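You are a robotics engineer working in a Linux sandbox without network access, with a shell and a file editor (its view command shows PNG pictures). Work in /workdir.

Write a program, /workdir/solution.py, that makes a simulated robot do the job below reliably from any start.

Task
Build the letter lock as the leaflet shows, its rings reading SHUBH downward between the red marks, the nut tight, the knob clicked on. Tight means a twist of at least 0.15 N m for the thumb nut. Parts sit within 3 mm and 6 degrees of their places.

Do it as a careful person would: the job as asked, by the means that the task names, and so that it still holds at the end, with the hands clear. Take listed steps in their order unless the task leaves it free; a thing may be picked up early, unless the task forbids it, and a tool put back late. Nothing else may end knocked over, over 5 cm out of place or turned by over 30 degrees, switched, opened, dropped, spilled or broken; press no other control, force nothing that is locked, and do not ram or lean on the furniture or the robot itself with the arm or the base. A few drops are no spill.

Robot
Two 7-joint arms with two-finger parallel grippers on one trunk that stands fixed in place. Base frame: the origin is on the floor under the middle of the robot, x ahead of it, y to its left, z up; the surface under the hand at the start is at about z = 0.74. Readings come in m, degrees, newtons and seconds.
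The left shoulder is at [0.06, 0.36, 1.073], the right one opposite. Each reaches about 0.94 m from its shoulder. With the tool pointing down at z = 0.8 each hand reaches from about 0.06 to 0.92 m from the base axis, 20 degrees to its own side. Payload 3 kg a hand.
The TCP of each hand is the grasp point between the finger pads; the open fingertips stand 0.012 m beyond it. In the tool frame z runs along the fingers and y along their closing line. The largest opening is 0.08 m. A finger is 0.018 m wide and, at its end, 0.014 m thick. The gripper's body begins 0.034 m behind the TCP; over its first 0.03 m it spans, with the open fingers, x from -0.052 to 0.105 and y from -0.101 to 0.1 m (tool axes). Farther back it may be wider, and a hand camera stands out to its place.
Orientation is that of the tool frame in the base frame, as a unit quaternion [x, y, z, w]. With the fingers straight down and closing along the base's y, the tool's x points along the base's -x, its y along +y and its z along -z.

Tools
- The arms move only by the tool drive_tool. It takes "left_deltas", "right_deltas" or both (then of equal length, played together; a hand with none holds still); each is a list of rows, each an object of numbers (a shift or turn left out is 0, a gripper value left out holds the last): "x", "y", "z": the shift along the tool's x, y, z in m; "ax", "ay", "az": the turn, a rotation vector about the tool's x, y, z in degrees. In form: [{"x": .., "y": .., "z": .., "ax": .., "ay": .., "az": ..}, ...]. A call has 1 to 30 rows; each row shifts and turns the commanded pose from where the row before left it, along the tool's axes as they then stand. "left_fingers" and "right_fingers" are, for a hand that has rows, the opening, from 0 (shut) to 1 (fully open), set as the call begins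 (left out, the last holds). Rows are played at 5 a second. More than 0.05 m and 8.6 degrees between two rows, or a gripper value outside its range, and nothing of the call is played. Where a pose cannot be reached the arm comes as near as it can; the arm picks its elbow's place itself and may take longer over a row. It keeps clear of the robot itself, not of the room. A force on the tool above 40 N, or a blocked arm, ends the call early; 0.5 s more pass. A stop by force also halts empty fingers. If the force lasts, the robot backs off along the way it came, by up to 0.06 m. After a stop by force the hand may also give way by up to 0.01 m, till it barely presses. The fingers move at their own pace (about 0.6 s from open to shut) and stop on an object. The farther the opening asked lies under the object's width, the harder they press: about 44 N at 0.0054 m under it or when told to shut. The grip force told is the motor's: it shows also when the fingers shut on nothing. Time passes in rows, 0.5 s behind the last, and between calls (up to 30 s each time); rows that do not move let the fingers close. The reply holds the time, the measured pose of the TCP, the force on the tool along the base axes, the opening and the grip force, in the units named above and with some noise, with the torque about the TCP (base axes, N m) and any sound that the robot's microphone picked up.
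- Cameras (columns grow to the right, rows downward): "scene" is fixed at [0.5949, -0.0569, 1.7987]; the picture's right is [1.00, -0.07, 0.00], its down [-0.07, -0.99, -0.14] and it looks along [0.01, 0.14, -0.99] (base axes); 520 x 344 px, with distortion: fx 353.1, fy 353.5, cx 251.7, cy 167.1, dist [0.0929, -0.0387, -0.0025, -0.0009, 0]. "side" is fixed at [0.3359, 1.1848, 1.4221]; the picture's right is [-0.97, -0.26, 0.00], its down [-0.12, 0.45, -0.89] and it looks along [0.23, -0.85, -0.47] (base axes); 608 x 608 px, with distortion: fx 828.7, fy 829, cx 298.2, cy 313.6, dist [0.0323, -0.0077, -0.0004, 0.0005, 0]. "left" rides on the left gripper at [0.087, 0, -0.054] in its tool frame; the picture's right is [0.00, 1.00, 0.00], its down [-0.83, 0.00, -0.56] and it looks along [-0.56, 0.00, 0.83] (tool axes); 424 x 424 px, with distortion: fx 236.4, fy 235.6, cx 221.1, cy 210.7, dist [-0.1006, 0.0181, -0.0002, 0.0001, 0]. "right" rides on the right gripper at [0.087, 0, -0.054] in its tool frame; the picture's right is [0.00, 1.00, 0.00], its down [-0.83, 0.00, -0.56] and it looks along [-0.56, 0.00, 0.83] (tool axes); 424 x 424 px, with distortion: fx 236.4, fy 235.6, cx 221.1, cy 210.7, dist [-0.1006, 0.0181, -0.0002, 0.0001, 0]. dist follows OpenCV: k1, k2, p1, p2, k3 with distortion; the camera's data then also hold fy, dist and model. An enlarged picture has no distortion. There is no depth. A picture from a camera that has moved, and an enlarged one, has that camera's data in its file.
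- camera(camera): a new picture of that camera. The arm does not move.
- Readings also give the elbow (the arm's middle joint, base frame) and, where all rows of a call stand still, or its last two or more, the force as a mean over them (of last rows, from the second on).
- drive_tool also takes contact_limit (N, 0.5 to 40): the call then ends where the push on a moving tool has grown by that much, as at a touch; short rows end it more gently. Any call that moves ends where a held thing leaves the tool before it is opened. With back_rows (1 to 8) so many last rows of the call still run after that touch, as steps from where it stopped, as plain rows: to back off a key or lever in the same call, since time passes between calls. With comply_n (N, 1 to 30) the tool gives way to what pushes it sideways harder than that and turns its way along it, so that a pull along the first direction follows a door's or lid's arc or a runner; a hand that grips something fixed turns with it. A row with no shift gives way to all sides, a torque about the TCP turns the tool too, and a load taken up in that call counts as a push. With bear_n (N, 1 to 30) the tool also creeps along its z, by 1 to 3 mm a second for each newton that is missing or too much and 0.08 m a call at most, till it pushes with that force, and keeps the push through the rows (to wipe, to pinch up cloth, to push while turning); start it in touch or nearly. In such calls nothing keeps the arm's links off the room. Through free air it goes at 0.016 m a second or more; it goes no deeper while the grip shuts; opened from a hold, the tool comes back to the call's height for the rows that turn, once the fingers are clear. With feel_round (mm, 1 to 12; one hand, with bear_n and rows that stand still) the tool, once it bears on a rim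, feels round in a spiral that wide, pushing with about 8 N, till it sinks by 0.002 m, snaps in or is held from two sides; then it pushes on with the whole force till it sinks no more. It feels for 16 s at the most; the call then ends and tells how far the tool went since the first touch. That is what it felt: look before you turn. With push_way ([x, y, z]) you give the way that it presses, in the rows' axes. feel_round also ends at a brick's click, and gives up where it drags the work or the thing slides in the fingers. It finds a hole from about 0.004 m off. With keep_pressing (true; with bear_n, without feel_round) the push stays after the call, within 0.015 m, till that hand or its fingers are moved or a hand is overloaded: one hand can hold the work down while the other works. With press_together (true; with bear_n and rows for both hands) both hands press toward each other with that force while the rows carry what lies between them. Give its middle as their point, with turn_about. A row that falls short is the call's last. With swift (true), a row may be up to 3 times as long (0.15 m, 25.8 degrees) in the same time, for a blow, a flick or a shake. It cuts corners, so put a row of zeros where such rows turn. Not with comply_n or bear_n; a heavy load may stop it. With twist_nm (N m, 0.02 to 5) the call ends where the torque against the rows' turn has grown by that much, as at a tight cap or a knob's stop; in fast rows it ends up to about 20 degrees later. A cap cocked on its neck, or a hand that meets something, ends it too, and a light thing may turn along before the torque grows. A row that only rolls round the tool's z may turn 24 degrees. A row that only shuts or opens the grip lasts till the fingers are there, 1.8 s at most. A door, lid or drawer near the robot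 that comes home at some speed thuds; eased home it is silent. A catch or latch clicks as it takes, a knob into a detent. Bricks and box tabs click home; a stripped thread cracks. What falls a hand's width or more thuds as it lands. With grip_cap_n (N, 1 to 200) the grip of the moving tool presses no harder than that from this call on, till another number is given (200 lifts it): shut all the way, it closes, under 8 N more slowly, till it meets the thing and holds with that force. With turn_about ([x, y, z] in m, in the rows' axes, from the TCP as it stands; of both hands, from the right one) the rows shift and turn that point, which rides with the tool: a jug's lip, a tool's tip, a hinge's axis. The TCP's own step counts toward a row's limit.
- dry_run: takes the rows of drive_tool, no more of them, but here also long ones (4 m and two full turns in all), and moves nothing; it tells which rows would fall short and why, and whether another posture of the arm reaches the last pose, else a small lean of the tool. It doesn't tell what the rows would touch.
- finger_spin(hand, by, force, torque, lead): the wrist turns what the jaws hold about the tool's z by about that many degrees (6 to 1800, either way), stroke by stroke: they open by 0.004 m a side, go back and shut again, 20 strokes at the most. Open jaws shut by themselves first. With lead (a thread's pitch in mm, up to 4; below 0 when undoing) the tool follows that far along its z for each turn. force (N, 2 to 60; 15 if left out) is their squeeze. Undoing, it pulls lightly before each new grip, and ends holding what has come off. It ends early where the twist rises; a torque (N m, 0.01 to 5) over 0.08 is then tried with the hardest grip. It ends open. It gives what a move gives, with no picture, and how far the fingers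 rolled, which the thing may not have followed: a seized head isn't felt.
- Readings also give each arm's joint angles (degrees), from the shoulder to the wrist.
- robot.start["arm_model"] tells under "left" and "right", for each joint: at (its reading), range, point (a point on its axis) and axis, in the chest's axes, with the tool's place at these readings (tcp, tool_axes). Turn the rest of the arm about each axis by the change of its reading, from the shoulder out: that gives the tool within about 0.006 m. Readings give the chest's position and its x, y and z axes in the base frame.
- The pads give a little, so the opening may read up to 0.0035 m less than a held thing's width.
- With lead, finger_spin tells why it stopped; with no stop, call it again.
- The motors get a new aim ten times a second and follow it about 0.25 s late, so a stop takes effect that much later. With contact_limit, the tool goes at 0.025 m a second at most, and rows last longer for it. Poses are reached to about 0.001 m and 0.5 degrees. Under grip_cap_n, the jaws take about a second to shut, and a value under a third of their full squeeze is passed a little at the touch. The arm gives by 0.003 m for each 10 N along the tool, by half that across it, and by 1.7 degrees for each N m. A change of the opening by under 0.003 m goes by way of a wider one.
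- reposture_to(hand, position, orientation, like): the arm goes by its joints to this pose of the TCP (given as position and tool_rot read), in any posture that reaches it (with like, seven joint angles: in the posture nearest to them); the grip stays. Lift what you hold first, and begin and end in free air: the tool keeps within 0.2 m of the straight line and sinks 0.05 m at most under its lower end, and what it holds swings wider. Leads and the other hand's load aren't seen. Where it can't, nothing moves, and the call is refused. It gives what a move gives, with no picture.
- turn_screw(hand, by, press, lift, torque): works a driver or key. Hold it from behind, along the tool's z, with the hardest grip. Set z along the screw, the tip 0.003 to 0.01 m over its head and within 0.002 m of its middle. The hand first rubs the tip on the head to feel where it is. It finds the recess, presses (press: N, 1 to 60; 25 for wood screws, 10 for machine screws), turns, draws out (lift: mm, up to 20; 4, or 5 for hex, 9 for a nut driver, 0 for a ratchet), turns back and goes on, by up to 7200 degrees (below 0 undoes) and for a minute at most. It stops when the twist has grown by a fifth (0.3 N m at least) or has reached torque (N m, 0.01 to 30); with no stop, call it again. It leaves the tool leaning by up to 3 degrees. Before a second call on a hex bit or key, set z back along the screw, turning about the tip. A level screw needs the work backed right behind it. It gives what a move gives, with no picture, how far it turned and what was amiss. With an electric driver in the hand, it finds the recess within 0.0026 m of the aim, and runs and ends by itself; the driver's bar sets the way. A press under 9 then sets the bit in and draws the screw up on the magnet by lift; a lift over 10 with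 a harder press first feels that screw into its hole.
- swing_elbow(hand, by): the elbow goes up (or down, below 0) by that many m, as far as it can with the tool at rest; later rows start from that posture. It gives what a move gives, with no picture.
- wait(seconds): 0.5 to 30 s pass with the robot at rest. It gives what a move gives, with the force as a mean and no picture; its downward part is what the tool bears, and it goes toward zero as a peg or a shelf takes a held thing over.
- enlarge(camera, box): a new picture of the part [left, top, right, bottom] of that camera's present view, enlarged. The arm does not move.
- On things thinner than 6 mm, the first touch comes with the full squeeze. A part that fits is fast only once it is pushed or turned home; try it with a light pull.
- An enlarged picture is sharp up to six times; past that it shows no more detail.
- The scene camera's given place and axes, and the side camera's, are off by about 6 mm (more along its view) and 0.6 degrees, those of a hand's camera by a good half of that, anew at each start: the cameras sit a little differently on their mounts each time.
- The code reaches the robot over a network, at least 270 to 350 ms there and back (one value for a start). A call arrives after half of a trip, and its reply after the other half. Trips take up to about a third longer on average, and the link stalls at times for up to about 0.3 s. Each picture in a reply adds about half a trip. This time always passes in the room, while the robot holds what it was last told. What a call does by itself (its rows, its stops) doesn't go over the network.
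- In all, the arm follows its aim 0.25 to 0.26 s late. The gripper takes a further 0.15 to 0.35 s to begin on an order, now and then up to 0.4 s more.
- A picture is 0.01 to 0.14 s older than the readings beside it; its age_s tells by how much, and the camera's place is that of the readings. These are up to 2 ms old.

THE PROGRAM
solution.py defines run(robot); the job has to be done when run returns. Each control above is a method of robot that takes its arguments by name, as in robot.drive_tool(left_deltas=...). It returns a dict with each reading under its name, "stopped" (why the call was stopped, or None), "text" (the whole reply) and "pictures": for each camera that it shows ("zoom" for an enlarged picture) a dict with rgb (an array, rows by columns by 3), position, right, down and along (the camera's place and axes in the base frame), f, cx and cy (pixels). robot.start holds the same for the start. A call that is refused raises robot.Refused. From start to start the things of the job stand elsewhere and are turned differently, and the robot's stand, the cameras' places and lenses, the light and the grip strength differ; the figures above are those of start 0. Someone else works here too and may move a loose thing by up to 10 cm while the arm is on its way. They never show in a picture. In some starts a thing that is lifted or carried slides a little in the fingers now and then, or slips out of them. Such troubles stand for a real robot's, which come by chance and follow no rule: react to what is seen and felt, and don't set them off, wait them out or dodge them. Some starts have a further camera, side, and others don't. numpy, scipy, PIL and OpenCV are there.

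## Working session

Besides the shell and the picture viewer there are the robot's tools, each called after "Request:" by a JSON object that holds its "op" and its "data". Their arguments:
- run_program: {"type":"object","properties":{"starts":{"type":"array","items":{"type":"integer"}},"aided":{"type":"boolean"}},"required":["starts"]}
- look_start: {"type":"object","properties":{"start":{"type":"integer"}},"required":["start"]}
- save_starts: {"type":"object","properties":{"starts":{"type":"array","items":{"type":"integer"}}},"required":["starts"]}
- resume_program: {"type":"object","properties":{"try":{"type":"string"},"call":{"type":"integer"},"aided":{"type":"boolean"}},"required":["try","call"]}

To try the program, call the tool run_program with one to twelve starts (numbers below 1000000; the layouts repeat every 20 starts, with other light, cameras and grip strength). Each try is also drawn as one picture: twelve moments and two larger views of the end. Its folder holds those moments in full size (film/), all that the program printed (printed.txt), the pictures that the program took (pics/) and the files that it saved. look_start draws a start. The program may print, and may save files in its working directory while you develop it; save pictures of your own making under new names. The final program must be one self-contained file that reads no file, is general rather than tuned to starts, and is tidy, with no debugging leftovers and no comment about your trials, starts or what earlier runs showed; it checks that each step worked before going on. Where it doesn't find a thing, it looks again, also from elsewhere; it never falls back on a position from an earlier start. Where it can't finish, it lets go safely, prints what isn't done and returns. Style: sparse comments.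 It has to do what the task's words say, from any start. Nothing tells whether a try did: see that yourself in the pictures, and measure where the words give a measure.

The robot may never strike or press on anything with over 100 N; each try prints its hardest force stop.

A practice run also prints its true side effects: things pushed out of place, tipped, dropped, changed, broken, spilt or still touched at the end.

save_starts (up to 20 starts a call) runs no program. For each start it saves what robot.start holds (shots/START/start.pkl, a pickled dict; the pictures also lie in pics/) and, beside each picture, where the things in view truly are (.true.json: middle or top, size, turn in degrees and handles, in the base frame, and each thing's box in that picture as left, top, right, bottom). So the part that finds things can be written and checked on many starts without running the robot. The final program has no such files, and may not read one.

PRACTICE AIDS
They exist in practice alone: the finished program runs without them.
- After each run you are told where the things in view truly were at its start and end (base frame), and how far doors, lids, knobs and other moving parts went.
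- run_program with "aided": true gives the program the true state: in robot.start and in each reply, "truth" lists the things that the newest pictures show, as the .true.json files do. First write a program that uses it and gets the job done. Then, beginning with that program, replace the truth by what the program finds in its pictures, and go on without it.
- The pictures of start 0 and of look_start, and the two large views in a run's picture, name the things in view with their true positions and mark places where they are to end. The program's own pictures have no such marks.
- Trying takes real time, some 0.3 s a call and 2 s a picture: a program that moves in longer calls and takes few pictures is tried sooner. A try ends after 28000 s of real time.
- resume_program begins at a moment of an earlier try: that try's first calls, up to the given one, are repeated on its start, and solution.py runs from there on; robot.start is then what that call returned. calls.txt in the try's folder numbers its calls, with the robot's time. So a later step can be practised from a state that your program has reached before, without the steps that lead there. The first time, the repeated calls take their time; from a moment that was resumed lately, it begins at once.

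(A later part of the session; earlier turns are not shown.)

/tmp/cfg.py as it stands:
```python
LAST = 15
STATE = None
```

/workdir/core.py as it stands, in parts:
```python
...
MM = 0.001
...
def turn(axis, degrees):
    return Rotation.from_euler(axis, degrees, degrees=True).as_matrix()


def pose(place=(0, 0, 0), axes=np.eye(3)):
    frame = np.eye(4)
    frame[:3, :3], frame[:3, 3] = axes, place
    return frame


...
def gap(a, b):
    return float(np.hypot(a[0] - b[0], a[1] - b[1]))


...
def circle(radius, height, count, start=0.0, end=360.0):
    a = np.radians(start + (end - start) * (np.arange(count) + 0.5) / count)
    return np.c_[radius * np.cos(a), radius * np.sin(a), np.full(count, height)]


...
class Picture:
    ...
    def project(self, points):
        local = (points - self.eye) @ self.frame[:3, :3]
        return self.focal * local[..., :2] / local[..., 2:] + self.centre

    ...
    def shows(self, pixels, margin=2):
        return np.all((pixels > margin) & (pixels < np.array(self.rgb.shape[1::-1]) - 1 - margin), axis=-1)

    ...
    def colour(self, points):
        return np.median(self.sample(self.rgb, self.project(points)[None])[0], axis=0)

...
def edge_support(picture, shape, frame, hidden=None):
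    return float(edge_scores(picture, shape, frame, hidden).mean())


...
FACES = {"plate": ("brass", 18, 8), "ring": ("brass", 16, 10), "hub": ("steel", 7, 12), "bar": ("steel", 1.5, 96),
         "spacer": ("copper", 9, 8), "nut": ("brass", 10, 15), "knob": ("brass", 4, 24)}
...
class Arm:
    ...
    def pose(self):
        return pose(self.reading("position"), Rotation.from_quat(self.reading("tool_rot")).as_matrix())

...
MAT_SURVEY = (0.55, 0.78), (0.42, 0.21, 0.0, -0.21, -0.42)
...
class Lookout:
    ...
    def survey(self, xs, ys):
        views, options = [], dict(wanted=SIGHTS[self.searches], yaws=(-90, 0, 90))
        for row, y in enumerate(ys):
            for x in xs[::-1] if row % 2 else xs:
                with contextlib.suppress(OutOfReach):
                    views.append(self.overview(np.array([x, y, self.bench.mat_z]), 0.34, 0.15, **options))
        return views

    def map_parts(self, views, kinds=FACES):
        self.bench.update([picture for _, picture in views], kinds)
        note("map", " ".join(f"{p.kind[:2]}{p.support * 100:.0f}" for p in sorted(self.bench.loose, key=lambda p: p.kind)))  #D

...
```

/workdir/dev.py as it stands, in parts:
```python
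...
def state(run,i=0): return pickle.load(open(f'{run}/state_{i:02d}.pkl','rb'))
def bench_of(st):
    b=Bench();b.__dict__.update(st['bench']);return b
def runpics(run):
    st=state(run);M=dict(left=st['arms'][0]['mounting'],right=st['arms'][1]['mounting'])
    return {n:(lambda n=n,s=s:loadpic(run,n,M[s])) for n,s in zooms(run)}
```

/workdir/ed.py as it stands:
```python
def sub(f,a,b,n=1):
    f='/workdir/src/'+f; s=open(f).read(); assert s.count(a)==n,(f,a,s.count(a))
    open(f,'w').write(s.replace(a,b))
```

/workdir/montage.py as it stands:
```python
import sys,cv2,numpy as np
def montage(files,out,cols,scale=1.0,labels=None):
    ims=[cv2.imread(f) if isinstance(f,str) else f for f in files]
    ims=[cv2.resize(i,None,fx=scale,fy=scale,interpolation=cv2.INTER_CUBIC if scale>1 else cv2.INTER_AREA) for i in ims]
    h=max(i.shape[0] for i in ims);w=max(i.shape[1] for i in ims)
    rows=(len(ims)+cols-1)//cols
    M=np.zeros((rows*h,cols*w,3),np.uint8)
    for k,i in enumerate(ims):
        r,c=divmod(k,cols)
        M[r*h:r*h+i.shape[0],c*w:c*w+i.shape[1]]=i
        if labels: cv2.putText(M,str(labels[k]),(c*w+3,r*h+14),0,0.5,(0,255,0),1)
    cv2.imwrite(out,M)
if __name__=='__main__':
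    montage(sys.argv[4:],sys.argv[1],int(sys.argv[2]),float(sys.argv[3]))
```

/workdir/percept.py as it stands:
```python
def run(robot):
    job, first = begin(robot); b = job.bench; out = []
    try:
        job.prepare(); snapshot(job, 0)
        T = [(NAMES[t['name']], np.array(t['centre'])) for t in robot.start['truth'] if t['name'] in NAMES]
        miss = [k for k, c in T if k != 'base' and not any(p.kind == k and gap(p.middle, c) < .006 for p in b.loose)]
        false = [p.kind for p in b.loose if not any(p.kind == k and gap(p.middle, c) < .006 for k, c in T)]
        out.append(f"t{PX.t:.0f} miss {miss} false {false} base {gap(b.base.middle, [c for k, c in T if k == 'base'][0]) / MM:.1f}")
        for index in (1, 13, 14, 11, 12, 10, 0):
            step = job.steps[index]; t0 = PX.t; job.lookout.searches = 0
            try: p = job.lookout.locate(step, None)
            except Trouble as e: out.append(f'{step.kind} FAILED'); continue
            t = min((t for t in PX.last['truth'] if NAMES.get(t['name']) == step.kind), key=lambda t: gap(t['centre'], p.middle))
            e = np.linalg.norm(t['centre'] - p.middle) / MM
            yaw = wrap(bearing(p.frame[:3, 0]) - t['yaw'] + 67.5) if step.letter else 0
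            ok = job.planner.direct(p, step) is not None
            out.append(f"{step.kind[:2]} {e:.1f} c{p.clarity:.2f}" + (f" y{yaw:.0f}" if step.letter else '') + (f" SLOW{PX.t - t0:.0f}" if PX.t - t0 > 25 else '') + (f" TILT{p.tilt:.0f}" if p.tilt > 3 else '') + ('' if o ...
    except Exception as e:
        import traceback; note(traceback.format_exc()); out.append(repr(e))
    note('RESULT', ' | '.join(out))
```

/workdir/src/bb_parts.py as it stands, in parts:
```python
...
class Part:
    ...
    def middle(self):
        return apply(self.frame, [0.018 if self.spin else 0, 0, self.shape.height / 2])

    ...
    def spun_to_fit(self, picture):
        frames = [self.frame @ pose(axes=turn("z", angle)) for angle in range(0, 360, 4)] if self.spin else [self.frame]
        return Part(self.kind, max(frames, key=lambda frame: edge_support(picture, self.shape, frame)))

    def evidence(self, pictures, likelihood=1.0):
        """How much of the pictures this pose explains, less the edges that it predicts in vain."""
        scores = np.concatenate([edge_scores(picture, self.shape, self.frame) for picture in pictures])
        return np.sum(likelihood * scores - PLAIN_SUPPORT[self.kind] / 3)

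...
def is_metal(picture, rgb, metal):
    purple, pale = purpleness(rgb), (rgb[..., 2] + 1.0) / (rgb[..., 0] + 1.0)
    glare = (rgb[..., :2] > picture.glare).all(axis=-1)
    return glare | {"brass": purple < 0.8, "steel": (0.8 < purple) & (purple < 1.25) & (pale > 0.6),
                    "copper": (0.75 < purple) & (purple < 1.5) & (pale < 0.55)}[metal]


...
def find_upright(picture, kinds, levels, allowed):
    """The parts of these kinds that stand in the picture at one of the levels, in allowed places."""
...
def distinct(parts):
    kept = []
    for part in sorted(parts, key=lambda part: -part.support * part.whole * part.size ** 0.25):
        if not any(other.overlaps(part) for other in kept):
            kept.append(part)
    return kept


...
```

View /workdir/v/m.png

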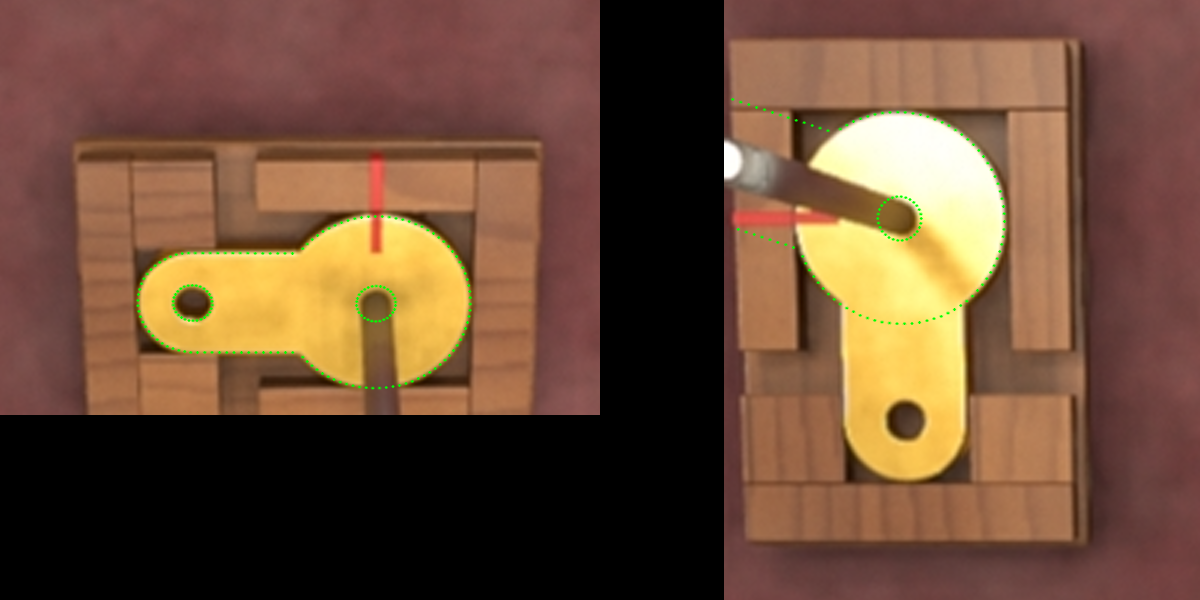

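```bash
cd /workdir && python3 - <<'E'
from ed import sub
sub('bb_parts.py','''        frames = [self.frame @ pose(axes=turn("z", angle)) for angle in range(0, 360, 4)] if self.spin else [self.frame]
        return Part(self.kind, max(frames, key=lambda frame: edge_support(picture, self.shape, frame)))
''','''        ways = [Part(self.kind, self.frame @ pose(axes=turn("z", angle))) for angle in range(0, 360, 4)]
        return max(ways, key=lambda way: way.evidence([picture])) if self.spin else self
''')
s=open('percept.py').read()
s=s.replace("""    except Exception as e:
""","""        for k in (1, 2):
            job.lookout.searches = k; b.loose.clear(); views = job.lookout.survey(*MAT_SURVEY); job.lookout.map_parts(views)
            out.append(f"S{k} n{len(views)} miss {[k for k, c in T if k != 'base' and not any(p.kind == k and gap(p.middle, c) < .006 for p in b.loose)]} false {[p.kind for p in b.loose if not any(p.kind == k and gap(p.middle, c) < .006 for k, c in T)]}")
    except Exception as e:
""")
open('percept.py','w').write(s)
E
./mk.sh 15; python3 - <<'E'
from dev import *
run='runs/021_start206'; P=runpics(run); st=state(run); b=bench_of(st)
for n in (17,21): print([(x.kind,x.middle/MM,round(x.support,2)) for x in find_upright(P[n](),['plate'],b.levels,b.allows)])
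E
./build.sh /tmp/cfg.py devtail.py percept.py
```

```text
1846 solution.py
[('plate', array([678.07,  -4.28, 770.38]), np.float64(0.58))]
[('plate', array([679.77,  -4.43, 770.38]), np.float64(0.61))]
1869 solution.py
```

Request:
{"op": "run_program", "data": {"starts": [212,213,214,215,216,217,218,219,220,221,222,223], "aided": true}}

```text
start 212: the program ran to its end; ended at 338 s after 130 calls; force stops 0; side effects: none; picture: runs/022_start212/film.png
truly, at the start (base frame, m): steel hub middle [0.674, 0.063, 0.764], turned -90.0 degrees; letter ring middle [0.665, -0.179, 0.763], turned -68.0 degrees; steel hub middle [0.674, 0.131, 0.764], turned -90.0 degrees; letter ring middle [0.674, -0.265, 0.763], turned 110.0 degrees; steel hub middle [0.674, 0.199, 0.764], turned -90.0 degrees; letter ring middle [0.667, -0.356, 0.763], turned 50.0 degrees; steel hub middle [0.744, 0.097, 0.764], turned -90.0 degrees; letter ring middle [0.749, -0.226, 0.763], turned 40.0 degrees; steel hub middle [0.744, 0.165, 0.764], turned -90.0 degrees; letter ring middle [0.749, -0.304, 0.763], turned -70.0 degrees; copper spacer middle [0.676, 0.263, 0.762], turned -16.0 degrees; shackle bar middle [0.834, -0.202, 0.811], turned -90.0 degrees; end plate middle [0.834, 0.1, 0.771], turned -90.0 degrees; thumb nut middle [0.834, -0.277, 0.767], turned -90.0 degrees; bar knob middle [0.834, -0.342, 0.771], turned -90.0 degrees; lock spindle middle [0.729, -0.055, 0.812], turned -90.0 degrees
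truly, at the end (base frame, m): steel hub middle [0.674, 0.063, 0.764], turned -90.0 degrees; letter ring middle [0.665, -0.179, 0.763], turned -68.0 degrees; steel hub middle [0.674, 0.131, 0.764], turned -90.0 degrees; letter ring middle [0.674, -0.265, 0.763], turned 110.0 degrees; steel hub middle [0.674, 0.199, 0.764], turned -90.0 degrees; letter ring middle [0.667, -0.356, 0.763], turned 50.0 degrees; steel hub middle [0.744, 0.097, 0.764], turned -90.0 degrees; letter ring middle [0.749, -0.226, 0.763], turned 40.0 degrees; steel hub middle [0.744, 0.165, 0.764], turned -90.0 degrees; letter ring middle [0.749, -0.304, 0.763], turned -70.0 degrees; copper spacer middle [0.676, 0.263, 0.762], turned -16.0 degrees; shackle bar middle [0.834, -0.202, 0.811], turned -90.0 degrees; end plate middle [0.834, 0.1, 0.771], turned -90.0 degrees; thumb nut middle [0.834, -0.277, 0.767], turned -90.0 degrees; bar knob middle [0.834, -0.342, 0.771], turned -90.0 degrees

start 213: the program ran to its end; ended at 315 s after 127 calls; force stops 0; side effects: none; picture: runs/022_start213/film.png
truly, at the start (base frame, m): steel hub middle [0.574, 0.113, 0.764], turned -90.0 degrees; letter ring middle [0.574, -0.137, 0.763], turned -20.0 degrees; steel hub middle [0.574, 0.181, 0.764], turned -90.0 degrees; letter ring middle [0.574, -0.215, 0.763], turned 110.0 degrees; steel hub middle [0.574, 0.249, 0.764], turned -90.0 degrees; letter ring middle [0.574, -0.293, 0.763], turned -130.0 degrees; steel hub middle [0.644, 0.147, 0.764], turned -90.0 degrees; letter ring middle [0.649, -0.176, 0.763], turned 40.0 degrees; steel hub middle [0.644, 0.215, 0.764], turned -90.0 degrees; letter ring middle [0.649, -0.254, 0.763], turned -70.0 degrees; copper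 spacer middle [0.526, 0.073, 0.762], turned 5.0 degrees; shackle bar middle [0.734, -0.152, 0.811], turned -90.0 degrees; end plate middle [0.734, 0.15, 0.771], turned -90.0 degrees; thumb nut middle [0.734, -0.227, 0.767], turned -90.0 degrees; bar knob middle [0.734, -0.292, 0.771], turned -90.0 degrees; lock spindle middle [0.629, -0.005, 0.812], turned -90.0 degrees
truly, at the end (base frame, m): steel hub middle [0.574, 0.113, 0.764], turned -90.0 degrees; letter ring middle [0.574, -0.137, 0.763], turned -20.0 degrees; steel hub middle [0.574, 0.181, 0.764], turned -90.0 degrees; letter ring middle [0.574, -0.215, 0.763], turned 110.0 degrees; steel hub middle [0.574, 0.249, 0.764], turned -90.0 degrees; letter ring middle [0.574, -0.293, 0.763], turned -130.0 degrees; steel hub middle [0.644, 0.147, 0.764], turned -90.0 degrees; letter ring middle [0.649, -0.176, 0.763], turned 40.0 degrees; steel hub middle [0.644, 0.215, 0.764], turned -90.0 degrees; letter ring middle [0.649, -0.254, 0.763], turned -70.0 degrees; copper spacer middle [0.526, 0.073, 0.762], turned 5.0 degrees; shackle bar middle [0.734, -0.152, 0.811], turned -90.0 degrees; end plate middle [0.734, 0.15, 0.771], turned -90.0 degrees; thumb nut middle [0.734, -0.227, 0.767], turned -90.0 degrees; bar knob middle [0.734, -0.292, 0.771], turned -90.0 degrees

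start 214: the program ran to its end; ended at 333 s after 129 calls; force stops 0; side effects: none; picture: runs/022_start214/film.png
truly, at the start (base frame, m): steel hub middle [0.624, 0.113, 0.764], turned -90.0 degrees; letter ring middle [0.624, -0.137, 0.763], turned -20.0 degrees; steel hub middle [0.624, 0.181, 0.764], turned -90.0 degrees; letter ring middle [0.604, -0.232, 0.763], turned -41.0 degrees; steel hub middle [0.622, 0.269, 0.764], turned 95.0 degrees; letter ring middle [0.632, -0.309, 0.763], turned -131.0 degrees; steel hub middle [0.694, 0.147, 0.764], turned -90.0 degrees; letter ring middle [0.699, -0.176, 0.763], turned 40.0 degrees; steel hub middle [0.694, 0.215, 0.764], turned -90.0 degrees; letter ring middle [0.709, -0.274, 0.763], turned -60.0 degrees; copper spacer middle [0.792, 0.354, 0.762], turned -22.0 degrees; shackle bar middle [0.784, -0.152, 0.811], turned -90.0 degrees; end plate middle [0.784, 0.15, 0.771], turned -90.0 degrees; thumb nut middle [0.784, -0.227, 0.767], turned -90.0 degrees; bar knob middle [0.784, -0.292, 0.771], turned -90.0 degrees; lock spindle middle [0.679, -0.005, 0.812], turned -90.0 degrees
truly, at the end (base frame, m): steel hub middle [0.624, 0.113, 0.764], turned -90.0 degrees; letter ring middle [0.624, -0.137, 0.763], turned -20.0 degrees; steel hub middle [0.624, 0.181, 0.764], turned -90.0 degrees; letter ring middle [0.604, -0.232, 0.763], turned -41.0 degrees; steel hub middle [0.622, 0.269, 0.764], turned 95.0 degrees; letter ring middle [0.632, -0.309, 0.763], turned -131.0 degrees; steel hub middle [0.694, 0.147, 0.764], turned -90.0 degrees; letter ring middle [0.699, -0.176, 0.763], turned 40.0 degrees; steel hub middle [0.694, 0.215, 0.764], turned -90.0 degrees; letter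 ring middle [0.709, -0.274, 0.763], turned -60.0 degrees; copper spacer middle [0.792, 0.354, 0.762], turned -22.0 degrees; shackle bar middle [0.784, -0.152, 0.811], turned -90.0 degrees; end plate middle [0.784, 0.15, 0.771], turned -90.0 degrees; thumb nut middle [0.784, -0.227, 0.767], turned -90.0 degrees; bar knob middle [0.784, -0.292, 0.771], turned -90.0 degrees

start 215: the program ran to its end; ended at 332 s after 130 calls; force stops 0; side effects: none; picture: runs/022_start215/film.png
truly, at the start (base frame, m): steel hub middle [0.624, 0.163, 0.764], turned -90.0 degrees; letter ring middle [0.633, -0.089, 0.763], turned -89.0 degrees; steel hub middle [0.624, 0.231, 0.764], turned -90.0 degrees; letter ring middle [0.624, -0.165, 0.763], turned 110.0 degrees; steel hub middle [0.633, 0.317, 0.764], turned -165.0 degrees; letter ring middle [0.624, -0.243, 0.763], turned -130.0 degrees; steel hub middle [0.694, 0.197, 0.764], turned -90.0 degrees; letter ring middle [0.699, -0.126, 0.763], turned 40.0 degrees; steel hub middle [0.694, 0.265, 0.764], turned -90.0 degrees; letter ring middle [0.699, -0.204, 0.763], turned -70.0 degrees; copper spacer middle [0.771, 0.412, 0.762], turned 136.0 degrees; shackle bar middle [0.784, -0.102, 0.811], turned -90.0 degrees; end plate middle [0.784, 0.2, 0.771], turned -90.0 degrees; thumb nut middle [0.784, -0.177, 0.767], turned -90.0 degrees; bar knob middle [0.784, -0.242, 0.771], turned -90.0 degrees; lock spindle middle [0.679, 0.045, 0.812], turned -90.0 degrees
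truly, at the end (base frame, m): steel hub middle [0.624, 0.163, 0.764], turned -90.0 degrees; letter ring middle [0.633, -0.089, 0.763], turned -89.0 degrees; steel hub middle [0.624, 0.231, 0.764], turned -90.0 degrees; letter ring middle [0.624, -0.165, 0.763], turned 110.0 degrees; steel hub middle [0.633, 0.317, 0.764], turned -165.0 degrees; letter ring middle [0.624, -0.243, 0.763], turned -130.0 degrees; steel hub middle [0.694, 0.197, 0.764], turned -90.0 degrees; letter ring middle [0.699, -0.126, 0.763], turned 40.0 degrees; steel hub middle [0.694, 0.265, 0.764], turned -90.0 degrees; letter ring middle [0.699, -0.204, 0.763], turned -70.0 degrees; copper spacer middle [0.771, 0.412, 0.762], turned 136.0 degrees; shackle bar middle [0.784, -0.102, 0.811], turned -90.0 degrees; end plate middle [0.784, 0.2, 0.771], turned -90.0 degrees; thumb nut middle [0.784, -0.177, 0.767], turned -90.0 degrees; bar knob middle [0.784, -0.242, 0.771], turned -90.0 degrees

start 216: the program ran to its end; ended at 340 s after 134 calls; force stops 0; side effects: none; picture: runs/022_start216/film.png
truly, at the start (base frame, m): steel hub middle [0.574, 0.213, 0.764], turned -90.0 degrees; letter ring middle [0.574, -0.037, 0.763], turned -20.0 degrees; steel hub middle [0.574, 0.281, 0.764], turned -90.0 degrees; letter ring middle [0.574, -0.115, 0.763], turned 110.0 degrees; steel hub middle [0.573, 0.336, 0.764], turned -123.0 degrees; letter ring middle [0.574, -0.193, 0.763], turned -130.0 degrees; steel hub middle [0.644, 0.247, 0.764], turned -90.0 degrees; letter ring middle [0.649, -0.076, 0.763], turned 40.0 degrees; steel hub middle [0.644, 0.315, 0.764], turned -90.0 degrees; letter ring middle [0.649, -0.154, 0.763], turned -70.0 degrees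; copper spacer middle [0.772, 0.273, 0.762], turned -31.0 degrees; shackle bar middle [0.734, -0.052, 0.811], turned -90.0 degrees; end plate middle [0.734, 0.25, 0.771], turned -90.0 degrees; thumb nut middle [0.75, -0.131, 0.767], turned -152.0 degrees; bar knob middle [0.734, -0.192, 0.771], turned -90.0 degrees; lock spindle middle [0.629, 0.095, 0.812], turned -90.0 degrees
truly, at the end (base frame, m): steel hub middle [0.574, 0.213, 0.764], turned -90.0 degrees; letter ring middle [0.574, -0.037, 0.763], turned -20.0 degrees; steel hub middle [0.574, 0.281, 0.764], turned -90.0 degrees; letter ring middle [0.574, -0.115, 0.763], turned 110.0 degrees; steel hub middle [0.573, 0.336, 0.764], turned -123.0 degrees; letter ring middle [0.574, -0.193, 0.763], turned -130.0 degrees; steel hub middle [0.644, 0.247, 0.764], turned -90.0 degrees; letter ring middle [0.649, -0.076, 0.763], turned 40.0 degrees; steel hub middle [0.644, 0.315, 0.764], turned -90.0 degrees; letter ring middle [0.649, -0.154, 0.763], turned -70.0 degrees; copper spacer middle [0.772, 0.273, 0.762], turned -31.0 degrees; shackle bar middle [0.734, -0.052, 0.811], turned -90.0 degrees; end plate middle [0.734, 0.25, 0.771], turned -90.0 degrees; thumb nut middle [0.75, -0.131, 0.767], turned -152.0 degrees; bar knob middle [0.734, -0.192, 0.771], turned -90.0 degrees

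start 217: the program ran to its end; ended at 345 s after 129 calls; force stops 0; side effects: none; picture: runs/022_start217/film.png
truly, at the start (base frame, m): steel hub middle [0.592, 0.103, 0.764], turned -45.0 degrees; letter ring middle [0.574, -0.137, 0.763], turned -20.0 degrees; steel hub middle [0.574, 0.181, 0.764], turned -90.0 degrees; letter ring middle [0.574, -0.215, 0.763], turned 110.0 degrees; steel hub middle [0.574, 0.249, 0.764], turned -90.0 degrees; letter ring middle [0.574, -0.293, 0.763], turned -130.0 degrees; steel hub middle [0.644, 0.147, 0.764], turned -90.0 degrees; letter ring middle [0.649, -0.176, 0.763], turned 40.0 degrees; steel hub middle [0.644, 0.215, 0.764], turned -90.0 degrees; letter ring middle [0.649, -0.254, 0.763], turned -70.0 degrees; copper spacer middle [0.828, -0.053, 0.744], turned 105.0 degrees; shackle bar middle [0.734, -0.152, 0.811], turned -90.0 degrees; end plate middle [0.734, 0.15, 0.771], turned -90.0 degrees; thumb nut middle [0.734, -0.227, 0.767], turned -90.0 degrees; bar knob middle [0.751, -0.277, 0.771], turned 12.0 degrees; lock spindle middle [0.629, -0.005, 0.812], turned -90.0 degrees
truly, at the end (base frame, m): steel hub middle [0.592, 0.103, 0.764], turned -45.0 degrees; letter ring middle [0.574, -0.137, 0.763], turned -20.0 degrees; steel hub middle [0.574, 0.181, 0.764], turned -90.0 degrees; letter ring middle [0.574, -0.215, 0.763], turned 110.0 degrees; steel hub middle [0.574, 0.249, 0.764], turned -90.0 degrees; letter ring middle [0.574, -0.293, 0.763], turned -130.0 degrees; steel hub middle [0.644, 0.147, 0.764], turned -90.0 degrees; letter ring middle [0.649, -0.176, 0.763], turned 40.0 degrees; steel hub middle [0.644, 0.215, 0.764], turned -90.0 degrees;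 letter ring middle [0.649, -0.254, 0.763], turned -70.0 degrees; copper spacer middle [0.828, -0.053, 0.744], turned 105.0 degrees; shackle bar middle [0.734, -0.152, 0.811], turned -90.0 degrees; end plate middle [0.734, 0.15, 0.771], turned -90.0 degrees; thumb nut middle [0.734, -0.227, 0.767], turned -90.0 degrees; bar knob middle [0.751, -0.277, 0.771], turned 12.0 degrees

start 218: the program ran to its end; ended at 343 s after 135 calls; force stops 0; side effects: none; picture: runs/022_start218/film.png
truly, at the start (base frame, m): steel hub middle [0.606, 0.219, 0.764], turned 140.0 degrees; letter ring middle [0.624, -0.037, 0.763], turned -20.0 degrees; steel hub middle [0.624, 0.281, 0.764], turned -90.0 degrees; letter ring middle [0.624, -0.115, 0.763], turned 110.0 degrees; steel hub middle [0.624, 0.349, 0.764], turned -90.0 degrees; letter ring middle [0.62, -0.209, 0.763], turned 105.0 degrees; steel hub middle [0.694, 0.247, 0.764], turned -90.0 degrees; letter ring middle [0.699, -0.076, 0.763], turned 40.0 degrees; steel hub middle [0.694, 0.315, 0.764], turned -90.0 degrees; letter ring middle [0.699, -0.154, 0.763], turned -70.0 degrees; copper spacer middle [0.805, 0.045, 0.762], turned -114.0 degrees; shackle bar middle [0.784, -0.052, 0.811], turned -90.0 degrees; end plate middle [0.784, 0.25, 0.771], turned -90.0 degrees; thumb nut middle [0.784, -0.127, 0.767], turned -90.0 degrees; bar knob middle [0.784, -0.192, 0.771], turned -90.0 degrees; lock spindle middle [0.679, 0.095, 0.812], turned -90.0 degrees
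truly, at the end (base frame, m): steel hub middle [0.606, 0.219, 0.764], turned 140.0 degrees; letter ring middle [0.624, -0.037, 0.763], turned -20.0 degrees; steel hub middle [0.624, 0.281, 0.764], turned -90.0 degrees; letter ring middle [0.624, -0.115, 0.763], turned 110.0 degrees; steel hub middle [0.624, 0.349, 0.764], turned -90.0 degrees; letter ring middle [0.62, -0.209, 0.763], turned 105.0 degrees; steel hub middle [0.694, 0.247, 0.764], turned -90.0 degrees; letter ring middle [0.699, -0.076, 0.763], turned 40.0 degrees; steel hub middle [0.694, 0.315, 0.764], turned -90.0 degrees; letter ring middle [0.699, -0.154, 0.763], turned -70.0 degrees; copper spacer middle [0.805, 0.045, 0.762], turned -114.0 degrees; shackle bar middle [0.784, -0.052, 0.811], turned -90.0 degrees; end plate middle [0.784, 0.25, 0.771], turned -90.0 degrees; thumb nut middle [0.784, -0.127, 0.767], turned -90.0 degrees; bar knob middle [0.784, -0.192, 0.771], turned -90.0 degrees

start 219: the program ran to its end; ended at 328 s after 129 calls; force stops 0; side effects: none; picture: runs/022_start219/film.png
truly, at the start (base frame, m): steel hub middle [0.674, 0.013, 0.764], turned -90.0 degrees; letter ring middle [0.674, -0.237, 0.763], turned -20.0 degrees; steel hub middle [0.663, 0.089, 0.764], turned -6.0 degrees; letter ring middle [0.674, -0.315, 0.763], turned 110.0 degrees; steel hub middle [0.673, 0.165, 0.764], turned -28.0 degrees; letter ring middle [0.674, -0.393, 0.763], turned -130.0 degrees; steel hub middle [0.744, 0.047, 0.764], turned -90.0 degrees; letter ring middle [0.749, -0.276, 0.763], turned 40.0 degrees; steel hub middle [0.744, 0.115, 0.764], turned -90.0 degrees; letter ring middle [0.749, -0.354, 0.763], turned -70.0 degrees; copper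 spacer middle [0.567, 0.125, 0.744], turned -81.0 degrees; shackle bar middle [0.834, -0.252, 0.811], turned -90.0 degrees; end plate middle [0.834, 0.05, 0.771], turned -90.0 degrees; thumb nut middle [0.834, -0.327, 0.767], turned -90.0 degrees; bar knob middle [0.834, -0.392, 0.771], turned -90.0 degrees; lock spindle middle [0.729, -0.105, 0.812], turned -90.0 degrees
truly, at the end (base frame, m): steel hub middle [0.674, 0.013, 0.764], turned -90.0 degrees; letter ring middle [0.674, -0.237, 0.763], turned -20.0 degrees; steel hub middle [0.663, 0.089, 0.764], turned -6.0 degrees; letter ring middle [0.674, -0.315, 0.763], turned 110.0 degrees; steel hub middle [0.673, 0.165, 0.764], turned -28.0 degrees; letter ring middle [0.674, -0.393, 0.763], turned -130.0 degrees; steel hub middle [0.744, 0.047, 0.764], turned -90.0 degrees; letter ring middle [0.749, -0.276, 0.763], turned 40.0 degrees; steel hub middle [0.744, 0.115, 0.764], turned -90.0 degrees; letter ring middle [0.749, -0.354, 0.763], turned -70.0 degrees; copper spacer middle [0.567, 0.125, 0.744], turned -81.0 degrees; shackle bar middle [0.834, -0.252, 0.811], turned -90.0 degrees; end plate middle [0.834, 0.05, 0.771], turned -90.0 degrees; thumb nut middle [0.834, -0.327, 0.767], turned -90.0 degrees; bar knob middle [0.834, -0.392, 0.771], turned -90.0 degrees; lock spindle middle [0.729, -0.105, 0.812], turned -90.0 degrees

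start 220: the program ran to its end; ended at 335 s after 129 calls; force stops 0; side effects: none; picture: runs/022_start220/film.png
truly, at the start (base frame, m): steel hub middle [0.564, 0.2, 0.764], turned 131.0 degrees; letter ring middle [0.574, -0.037, 0.763], turned -20.0 degrees; steel hub middle [0.574, 0.281, 0.764], turned -90.0 degrees; letter ring middle [0.574, -0.115, 0.763], turned 110.0 degrees; steel hub middle [0.574, 0.349, 0.764], turned -90.0 degrees; letter ring middle [0.574, -0.193, 0.763], turned -130.0 degrees; steel hub middle [0.629, 0.236, 0.764], turned -122.0 degrees; letter ring middle [0.649, -0.076, 0.763], turned 40.0 degrees; steel hub middle [0.637, 0.306, 0.764], turned 150.0 degrees; letter ring middle [0.649, -0.154, 0.763], turned -70.0 degrees; copper spacer middle [0.464, 0.38, 0.744], turned 6.0 degrees; shackle bar middle [0.734, -0.052, 0.811], turned -90.0 degrees; end plate middle [0.734, 0.25, 0.771], turned -90.0 degrees; thumb nut middle [0.717, -0.112, 0.767], turned 77.0 degrees; bar knob middle [0.734, -0.192, 0.771], turned -90.0 degrees; lock spindle middle [0.629, 0.095, 0.812], turned -90.0 degrees
truly, at the end (base frame, m): steel hub middle [0.564, 0.2, 0.764], turned 131.0 degrees; letter ring middle [0.574, -0.037, 0.763], turned -20.0 degrees; steel hub middle [0.574, 0.281, 0.764], turned -90.0 degrees; letter ring middle [0.574, -0.115, 0.763], turned 110.0 degrees; steel hub middle [0.574, 0.349, 0.764], turned -90.0 degrees; letter ring middle [0.574, -0.193, 0.763], turned -130.0 degrees; steel hub middle [0.629, 0.236, 0.764], turned -122.0 degrees; letter ring middle [0.649, -0.076, 0.763], turned 40.0 degrees; steel hub middle [0.637, 0.306, 0.764], turned 150.0 degrees; letter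 ring middle [0.649, -0.154, 0.763], turned -70.0 degrees; copper spacer middle [0.464, 0.38, 0.744], turned 6.0 degrees; shackle bar middle [0.734, -0.052, 0.811], turned -90.0 degrees; end plate middle [0.734, 0.25, 0.771], turned -90.0 degrees; thumb nut middle [0.717, -0.112, 0.767], turned 77.0 degrees; bar knob middle [0.734, -0.192, 0.771], turned -90.0 degrees

start 221: the program ran to its end; ended at 405 s after 152 calls; force stops 0; side effects: none; picture: runs/022_start221/film.png
truly, at the start (base frame, m): steel hub middle [0.674, 0.063, 0.764], turned -90.0 degrees; letter ring middle [0.661, -0.19, 0.763], turned -79.0 degrees; steel hub middle [0.674, 0.131, 0.764], turned -90.0 degrees; letter ring middle [0.674, -0.265, 0.763], turned 110.0 degrees; steel hub middle [0.674, 0.199, 0.764], turned -90.0 degrees; letter ring middle [0.674, -0.343, 0.763], turned -130.0 degrees; steel hub middle [0.743, 0.11, 0.764], turned 95.0 degrees; letter ring middle [0.749, -0.226, 0.763], turned 40.0 degrees; steel hub middle [0.744, 0.165, 0.764], turned -90.0 degrees; letter ring middle [0.749, -0.304, 0.763], turned -70.0 degrees; copper spacer middle [0.805, 0.18, 0.762], turned 29.0 degrees; shackle bar middle [0.834, -0.202, 0.811], turned -90.0 degrees; end plate middle [0.834, 0.1, 0.771], turned -90.0 degrees; thumb nut middle [0.834, -0.277, 0.767], turned -90.0 degrees; bar knob middle [0.832, -0.322, 0.771], turned 170.0 degrees; lock spindle middle [0.729, -0.055, 0.812], turned -90.0 degrees
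truly, at the end (base frame, m): steel hub middle [0.674, 0.063, 0.764], turned -90.0 degrees; letter ring middle [0.661, -0.19, 0.763], turned -79.0 degrees; steel hub middle [0.674, 0.131, 0.764], turned -90.0 degrees; letter ring middle [0.674, -0.265, 0.763], turned 110.0 degrees; steel hub middle [0.674, 0.199, 0.764], turned -90.0 degrees; letter ring middle [0.674, -0.343, 0.763], turned -130.0 degrees; steel hub middle [0.743, 0.11, 0.764], turned 95.0 degrees; letter ring middle [0.749, -0.226, 0.763], turned 40.0 degrees; steel hub middle [0.744, 0.165, 0.764], turned -90.0 degrees; letter ring middle [0.749, -0.304, 0.763], turned -70.0 degrees; copper spacer middle [0.805, 0.18, 0.762], turned 29.0 degrees; shackle bar middle [0.834, -0.202, 0.811], turned -90.0 degrees; end plate middle [0.834, 0.1, 0.771], turned -90.0 degrees; thumb nut middle [0.834, -0.277, 0.767], turned -90.0 degrees; bar knob middle [0.832, -0.322, 0.771], turned 170.0 degrees

start 222: the program ran to its end; ended at 328 s after 128 calls; force stops 0; side effects: none; picture: runs/022_start222/film.png
truly, at the start (base frame, m): steel hub middle [0.574, 0.163, 0.764], turned -90.0 degrees; letter ring middle [0.574, -0.087, 0.763], turned -20.0 degrees; steel hub middle [0.567, 0.225, 0.764], turned -2.0 degrees; letter ring middle [0.574, -0.165, 0.763], turned 110.0 degrees; steel hub middle [0.578, 0.284, 0.764], turned 11.0 degrees; letter ring middle [0.574, -0.243, 0.763], turned -130.0 degrees; steel hub middle [0.643, 0.21, 0.764], turned -27.0 degrees; letter ring middle [0.649, -0.126, 0.763], turned 40.0 degrees; steel hub middle [0.644, 0.265, 0.764], turned -90.0 degrees; letter ring middle [0.649, -0.204, 0.763], turned -70.0 degrees; copper spacer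 middle [0.772, 0.178, 0.762], turned 4.0 degrees; shackle bar middle [0.734, -0.102, 0.811], turned -90.0 degrees; end plate middle [0.734, 0.2, 0.771], turned -90.0 degrees; thumb nut middle [0.717, -0.173, 0.767], turned -11.0 degrees; bar knob middle [0.734, -0.242, 0.771], turned -90.0 degrees; lock spindle middle [0.629, 0.045, 0.812], turned -90.0 degrees
truly, at the end (base frame, m): steel hub middle [0.574, 0.163, 0.764], turned -90.0 degrees; letter ring middle [0.574, -0.087, 0.763], turned -20.0 degrees; steel hub middle [0.567, 0.225, 0.764], turned -2.0 degrees; letter ring middle [0.574, -0.165, 0.763], turned 110.0 degrees; steel hub middle [0.578, 0.284, 0.764], turned 11.0 degrees; letter ring middle [0.574, -0.243, 0.763], turned -130.0 degrees; steel hub middle [0.643, 0.21, 0.764], turned -27.0 degrees; letter ring middle [0.649, -0.126, 0.763], turned 40.0 degrees; steel hub middle [0.644, 0.265, 0.764], turned -90.0 degrees; letter ring middle [0.649, -0.204, 0.763], turned -70.0 degrees; copper spacer middle [0.772, 0.178, 0.762], turned 4.0 degrees; shackle bar middle [0.734, -0.102, 0.811], turned -90.0 degrees; end plate middle [0.734, 0.2, 0.771], turned -90.0 degrees; thumb nut middle [0.717, -0.173, 0.767], turned -11.0 degrees; bar knob middle [0.734, -0.242, 0.771], turned -90.0 degrees

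start 223: the program ran to its end; ended at 321 s after 127 calls; force stops 0; side effects: none; picture: runs/022_start223/film.png
truly, at the start (base frame, m): steel hub middle [0.574, 0.113, 0.764], turned -90.0 degrees; letter ring middle [0.574, -0.137, 0.763], turned -20.0 degrees; steel hub middle [0.557, 0.175, 0.764], turned 154.0 degrees; letter ring middle [0.56, -0.213, 0.763], turned -50.0 degrees; steel hub middle [0.574, 0.249, 0.764], turned -90.0 degrees; letter ring middle [0.574, -0.293, 0.763], turned -130.0 degrees; steel hub middle [0.644, 0.147, 0.764], turned -90.0 degrees; letter ring middle [0.649, -0.176, 0.763], turned 40.0 degrees; steel hub middle [0.638, 0.195, 0.764], turned 96.0 degrees; letter ring middle [0.649, -0.254, 0.763], turned -70.0 degrees; copper spacer middle [0.572, 0.003, 0.762], turned -44.0 degrees; shackle bar middle [0.734, -0.152, 0.811], turned -90.0 degrees; end plate middle [0.734, 0.15, 0.771], turned -90.0 degrees; thumb nut middle [0.734, -0.227, 0.767], turned -90.0 degrees; bar knob middle [0.734, -0.292, 0.771], turned -90.0 degrees; lock spindle middle [0.629, -0.005, 0.812], turned -90.0 degrees
truly, at the end (base frame, m): steel hub middle [0.574, 0.113, 0.764], turned -90.0 degrees; letter ring middle [0.574, -0.137, 0.763], turned -20.0 degrees; steel hub middle [0.557, 0.175, 0.764], turned 154.0 degrees; letter ring middle [0.56, -0.213, 0.763], turned -50.0 degrees; steel hub middle [0.574, 0.249, 0.764], turned -90.0 degrees; letter ring middle [0.574, -0.293, 0.763], turned -130.0 degrees; steel hub middle [0.644, 0.147, 0.764], turned -90.0 degrees; letter ring middle [0.649, -0.176, 0.763], turned 40.0 degrees; steel hub middle [0.638, 0.195, 0.764], turned 96.0 degrees; letter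 ring middle [0.649, -0.254, 0.763], turned -70.0 degrees; copper spacer middle [0.572, 0.003, 0.762], turned -44.0 degrees; shackle bar middle [0.734, -0.152, 0.811], turned -90.0 degrees; end plate middle [0.734, 0.15, 0.771], turned -90.0 degrees; thumb nut middle [0.734, -0.227, 0.767], turned -90.0 degrees; bar knob middle [0.734, -0.292, 0.771], turned -90.0 degrees
```

```bash
cd /workdir; for d in runs/022_*; do echo "${d: -3} $(grep RESULT $d/log.txt | cut -c13-)"; grep TROUBLE $d/log.txt; done
```

```text
212 RESULT t139 miss [] false [] base 0.8 | ri 0.7 c1.02 y0 | nu 0.5 c1.17 | kn 0.8 c1.01 | ba 0.8 c0.95 | pl 0.4 c1.03 | sp 0.5 c1.01 | hu 0.6 c0.97 | S1 n10 miss [] false [] | S2 n10 miss [] false []
213 RESULT t132 miss [] false [] base 0.5 | ri 0.8 c1.21 y0 | nu 0.6 c1.21 | kn 0.7 c1.16 | ba 0.4 c0.93 | pl 0.2 c1.03 | sp 0.5 c0.99 | hu 0.7 c1.02 | S1 n10 miss [] false [] | S2 n10 miss [] false []
214 RESULT t140 miss [] false [] base 0.6 | ri 0.5 c1.19 y0 | nu 0.2 c1.10 | kn 0.5 c1.11 | ba 0.6 c0.97 | pl 0.8 c1.14 | sp 1.1 c1.00 | hu 0.6 c1.02 | S1 n10 miss [] false [] | S2 n10 miss [] false []
215 RESULT t139 miss [] false [] base 0.4 | ri 0.7 c1.08 y0 | nu 0.8 c1.14 | kn 0.8 c1.08 | ba 0.9 c1.08 | pl 0.4 c0.79 | sp 0.5 c0.92 | hu 0.6 c0.85 | S1 n10 miss [] false [] | S2 n10 miss [] false []
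216 RESULT t137 miss [] false [] base 0.3 | ri 1.1 c1.15 y-0 | nu 1.2 c1.23 | kn 1.2 c1.03 | ba 0.9 c1.12 | pl 0.6 c1.04 | sp 0.7 c0.90 | hu 0.7 c0.99 | S1 n10 miss ['bar'] false [] | S2 n10 miss ['knob'] false []
217 RESULT t140 miss [] false [] base 0.7 | ri 1.0 c0.93 y-0 | nu 0.7 c1.14 | kn 0.9 c0.99 | ba 0.7 c1.14 | pl 0.3 c0.98 | sp 0.8 c0.86 | hu 0.5 c1.02 | S1 n10 miss [] false [] | S2 n10 miss [] false []
218 RESULT t145 miss [] false [] base 0.1 | ri 0.7 c1.15 y-0 | nu 0.7 c1.05 | kn 0.6 c1.01 | ba 0.9 c1.00 | pl 0.2 c1.13 | sp 0.5 c0.99 | hu 0.6 c1.02 | S1 n10 miss [] false [] | S2 n10 miss ['spacer'] false []
219 RESULT t137 miss [] false [] base 0.6 | ri 1.0 c1.04 y0 | nu 0.7 c1.23 | kn 0.9 c0.91 | ba 0.8 c1.04 | pl 0.3 c1.01 NOPLAN | sp 0.3 c1.03 TILT180 NOPLAN | hu 0.8 c0.94 | S1 n10 miss ['knob'] false [] | S2 n10 miss [] false []
220 RESULT t139 miss [] false [] base 0.6 | ri 1.2 c1.08 y0 | nu 1.1 c1.16 | kn 1.3 c0.97 | ba 1.2 c0.89 | pl 0.9 c1.10 | sp 0.5 c1.12 TILT180 NOPLAN | hu 0.9 c0.95 | S1 n10 miss ['spacer'] false [] | S2 n10 miss ['knob'] false []
221 RESULT t135 miss [] false [] base 0.6 | ri 0.9 c1.21 y-0 | nu 0.8 c1.23 | kn 0.7 c1.06 | ba 0.2 c0.90 | pl 0.5 c0.97 | sp 0.4 c1.00 SLOW80 | hu 0.7 c0.92 | S1 n10 miss [] false [] | S2 n10 miss [] false []
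222 RESULT t131 miss [] false [] base 0.6 | ri 1.1 c0.99 y0 | nu 0.8 c1.09 | kn 1.2 c0.83 | ba 1.0 c1.02 | pl 0.6 c0.94 | sp 0.5 c0.99 | hu 0.7 c0.90 | S1 n10 miss [] false [] | S2 n10 miss [] false []
223 RESULT t138 miss [] false [] base 0.3 | ri 0.8 c0.96 y0 | nu 0.5 c1.08 | kn 0.8 c1.11 | ba 0.8 c0.94 | pl 0.3 c1.03 | sp 0.4 c0.99 | hu 0.4 c0.98 | S1 n10 miss [] false [] | S2 n10 miss [] false []
```

```bash
cd /workdir; grep -v steer runs/022_start221/log.txt | sed -n 5,40p | cut -c1-170 | grep -v RESULT; python3 - <<'E'
from dev import *
run='runs/022_start221'; P=runpics(run); st=state(run); b=bench_of(st); b.base=Part(*st['base'][0]); c=np.array([.805,.18,.7665]); ims=[]
for n in P:
    p=P[n]()
    if n>60 and p.shows(p.project(c),10):
        F=find_upright(p,FACES,b.levels,b.allows)
        print(n,[(x.kind,round(x.support,2)) for x in F if gap(x.middle,c)<.03],p.colour(c+circle(.009,0,24)),p.glare)
        x,y=p.project(c).astype(int); im=cv2.copyMakeBorder(p.rgb[...,::-1],70,70,70,70,0)[y:y+140,x:x+140]; ims.append(cv2.resize(im,(280,280)))
cv2.imwrite('v/m.png',np.hstack(ims[:5]))
E
```

```text
  57  135.1 base [729.6 -37.1 763.8] -90.19 0.59 0.62
  57  135.1 == step 0 hub call 57
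  61  145.1 read 0.93 0.35
  61  145.1 read 0.64 0.04
  61  145.1 examine ring [ 661.2 -190.3  758.7] 1.13 tilt 0.00
  65  157.8 examine nut [ 834.5 -277.1  758. ] 0.99 tilt 0.00
  69  169.7 examine knob [ 833.  -322.   757.1] 1.12 tilt 0.00
  73  182.4 examine bar [ 834.9 -202.   762.5] 1.10 tilt 0.00
  78  199.8 mark 3.68 1.21
  78  199.8 examine plate [833.  118.3 767.9] 1.03 tilt 0.00
 100  251.1 map ba76 hu87 hu83 hu76 hu71 hu62 kn65 nu83 pl80 ri92 ri91 ri89 ri88 ri87 sp75
 105  280.2 side 55.70 17.53
 105  280.2 examine spacer [804.5 180.2 758.2] 1.10 tilt 0.00
 109  290.7 examine hub [673.3  63.4 759.1] 1.14 tilt 0.00
 130  334.9 map ba56 hu85 hu84 hu84 hu78 hu64 kn58 nu83 pl68 ri89 ri85 ri82 ri77 ri55 sp79
 152  403.9 map ba72 hu88 hu88 hu83 hu74 hu63 kn61 nu84 pl80 ri93 ri91 ri87 ri85 ri84 sp80
98 [] [218.  167.  121.5] [193.14 175.  ]
109 [('spacer', np.float64(0.75))] [251. 255. 255.] [200. 175.]
130 [('spacer', np.float64(0.78))] [233. 252. 255.] [200. 175.]
132 [('spacer', np.float64(0.9))] [186.  120.5  76. ] [200.   158.34]
144 [('spacer', np.float64(0.79))] [238.5 167.  111.5] [200. 175.]
169 [('spacer', np.float64(0.8))] [254.  198.5 147. ] [200. 175.]
```

View /workdir/v/m.png

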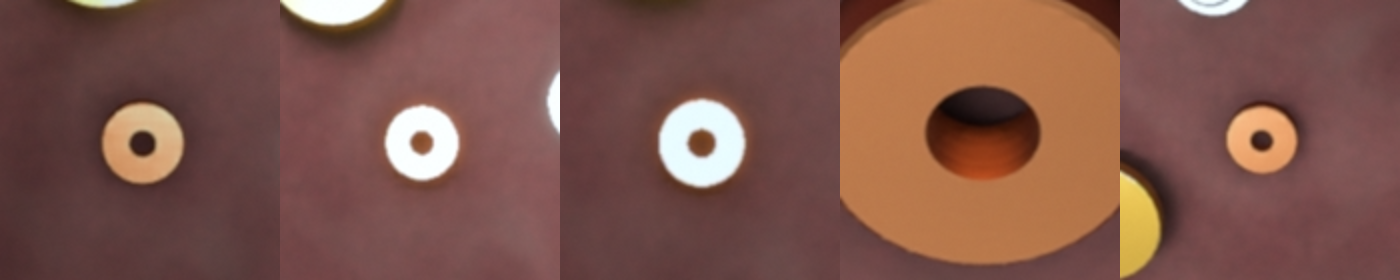

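```bash
cd /workdir && python3 - <<'E'
from ed import sub
sub('bb_parts.py','(purple < 1.5) & (pale < 0.55)','(purple < 1.5) & (pale < 0.65)')
E
./mk.sh 15; python3 - <<'E'
from dev import *
run='runs/022_start221'; P=runpics(run); st=state(run); b=bench_of(st); b.base=Part(*st['base'][0])
print([(x.kind,round(x.support,2)) for x in find_upright(P[98](),FACES,b.levels,b.allows)])
def one(run):
    P=runpics(run); st=state(run); b=bench_of(st); b.base=Part(*st['base'][0])
    return [tuple((x.middle[:2]/MM).round()) for x in distinct([x for n in list(P)[:10] for x in find_upright(P[n](),['spacer'],b.levels,b.allows)])]
for run in sorted(glob.glob('runs/022_*'))[::2]: print(run[-3:],np.array(one(run)).tolist())
E
./final.sh; python3 unused.py; cp solution.py final_v18.py; rm -rf src_v18; cp -r src src_v18; diff final_v17.py final_v18.py
```

```text
1846 solution.py
[('plate', np.float64(0.79)), ('hub', np.float64(0.7)), ('hub', np.float64(0.66)), ('spacer', np.float64(0.79))]
212 [[676.0, 263.0], [672.0, 199.0]]
214 [[791.0, 355.0], [691.0, 216.0], [622.0, 271.0], [624.0, 113.0], [624.0, 182.0], [691.0, 147.0]]
216 [[772.0, 274.0], [574.0, 283.0], [645.0, 248.0], [573.0, 334.0], [645.0, 313.0]]
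218 [[805.0, 45.0], [693.0, 248.0], [624.0, 348.0], [625.0, 283.0], [693.0, 317.0]]
220 [[463.0, 380.0], [573.0, 282.0], [629.0, 237.0]]
222 [[771.0, 178.0]]
1751 solution.py
unused def run
140a141
>         self.glare = np.clip(0.87 * cv2.medianBlur(self.rgb, 5)[..., :2].max(axis=(0, 1)), (140, 130), (200, 175))
473,474c474,475
<         frames = [self.frame @ pose(axes=turn("z", angle)) for angle in range(0, 360, 4)] if self.spin else [self.frame]
<         return Part(self.kind, max(frames, key=lambda frame: edge_support(picture, self.shape, frame)))
---
>         ways = [Part(self.kind, self.frame @ pose(axes=turn("z", angle))) for angle in range(0, 360, 4)]
>         return max(ways, key=lambda way: way.evidence([picture])) if self.spin else self
505c506
< def is_metal(rgb, metal):
---
> def is_metal(picture, rgb, metal):
507c508
<     glare = (rgb[..., 0] > 200) & (rgb[..., 1] > 175)
---
>     glare = (rgb[..., :2] > picture.glare).all(axis=-1)
509c510
<                     "copper": (0.75 < purple) & (purple < 1.5) & (pale < 0.55)}[metal]
---
>                     "copper": (0.75 < purple) & (purple < 1.5) & (pale < 0.65)}[metal]
514c515
<     return is_metal(picture.colour(apply(part.frame, circle(radius, height, 24) * MM)), metal)
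---
>     return is_metal(picture, picture.colour(apply(part.frame, circle(radius, height, 24) * MM)), metal)
520c521,522
<     paper = is_metal(rgb, "steel") & (part.kind == "ring")
---
>     metal = is_metal(picture, rgb, FACES[part.kind][0])
>     paper = is_metal(picture, rgb, "steel") & (part.kind == "ring")
522c524
<     return mirrors_mat or np.mean((is_metal(rgb, FACES[part.kind][0]) | paper) & picture.shows(pixels)) > 0.3
---
>     return mirrors_mat or np.mean((metal | paper) & picture.shows(pixels)) > 0.3
631c633
<     for lift in (-0.35, -0.05, 0.25, 0.55, 0.85):
---
>     for lift in np.arange(-0.05, 1.5, 0.3) * frame[2, 2]:
1238a1241,1242
> # Each new search looks from another side, in case of glare.
> SIGHTS = -UP, turn("y", -18) @ -UP, turn("x", 18) @ -UP
1266c1270,1275
<         self.demand = 1.0
---
>         self.searches = 0
> 
>     @property
>     def demand(self):
>         """How clear a part has to look: less after each search in vain."""
>         return 0.75 ** self.searches
1287c1296
<         views = []
---
>         views, options = [], dict(wanted=SIGHTS[self.searches], yaws=(-90, 0, 90))
1291c1300
<                     views.append(self.overview(np.array([x, y, self.bench.mat_z]), 0.34, 0.15, yaws=(-90, 0, 90)))
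---
>                     views.append(self.overview(np.array([x, y, self.bench.mat_z]), 0.34, 0.15, **options))
1354c1363
<             self.demand *= 0.75
---
>             self.searches += 1
1684c1693
<         self.lookout.demand, tolerance = 1.0, LETTER_TOLERANCE
---
>         self.lookout.searches, tolerance = 0, LETTER_TOLERANCE
1701c1710
<                 if self.lookout.demand < 0.5:
---
>                 if self.lookout.searches == len(SIGHTS):
1716a1726
>                 self.lookout.searches += 1
```

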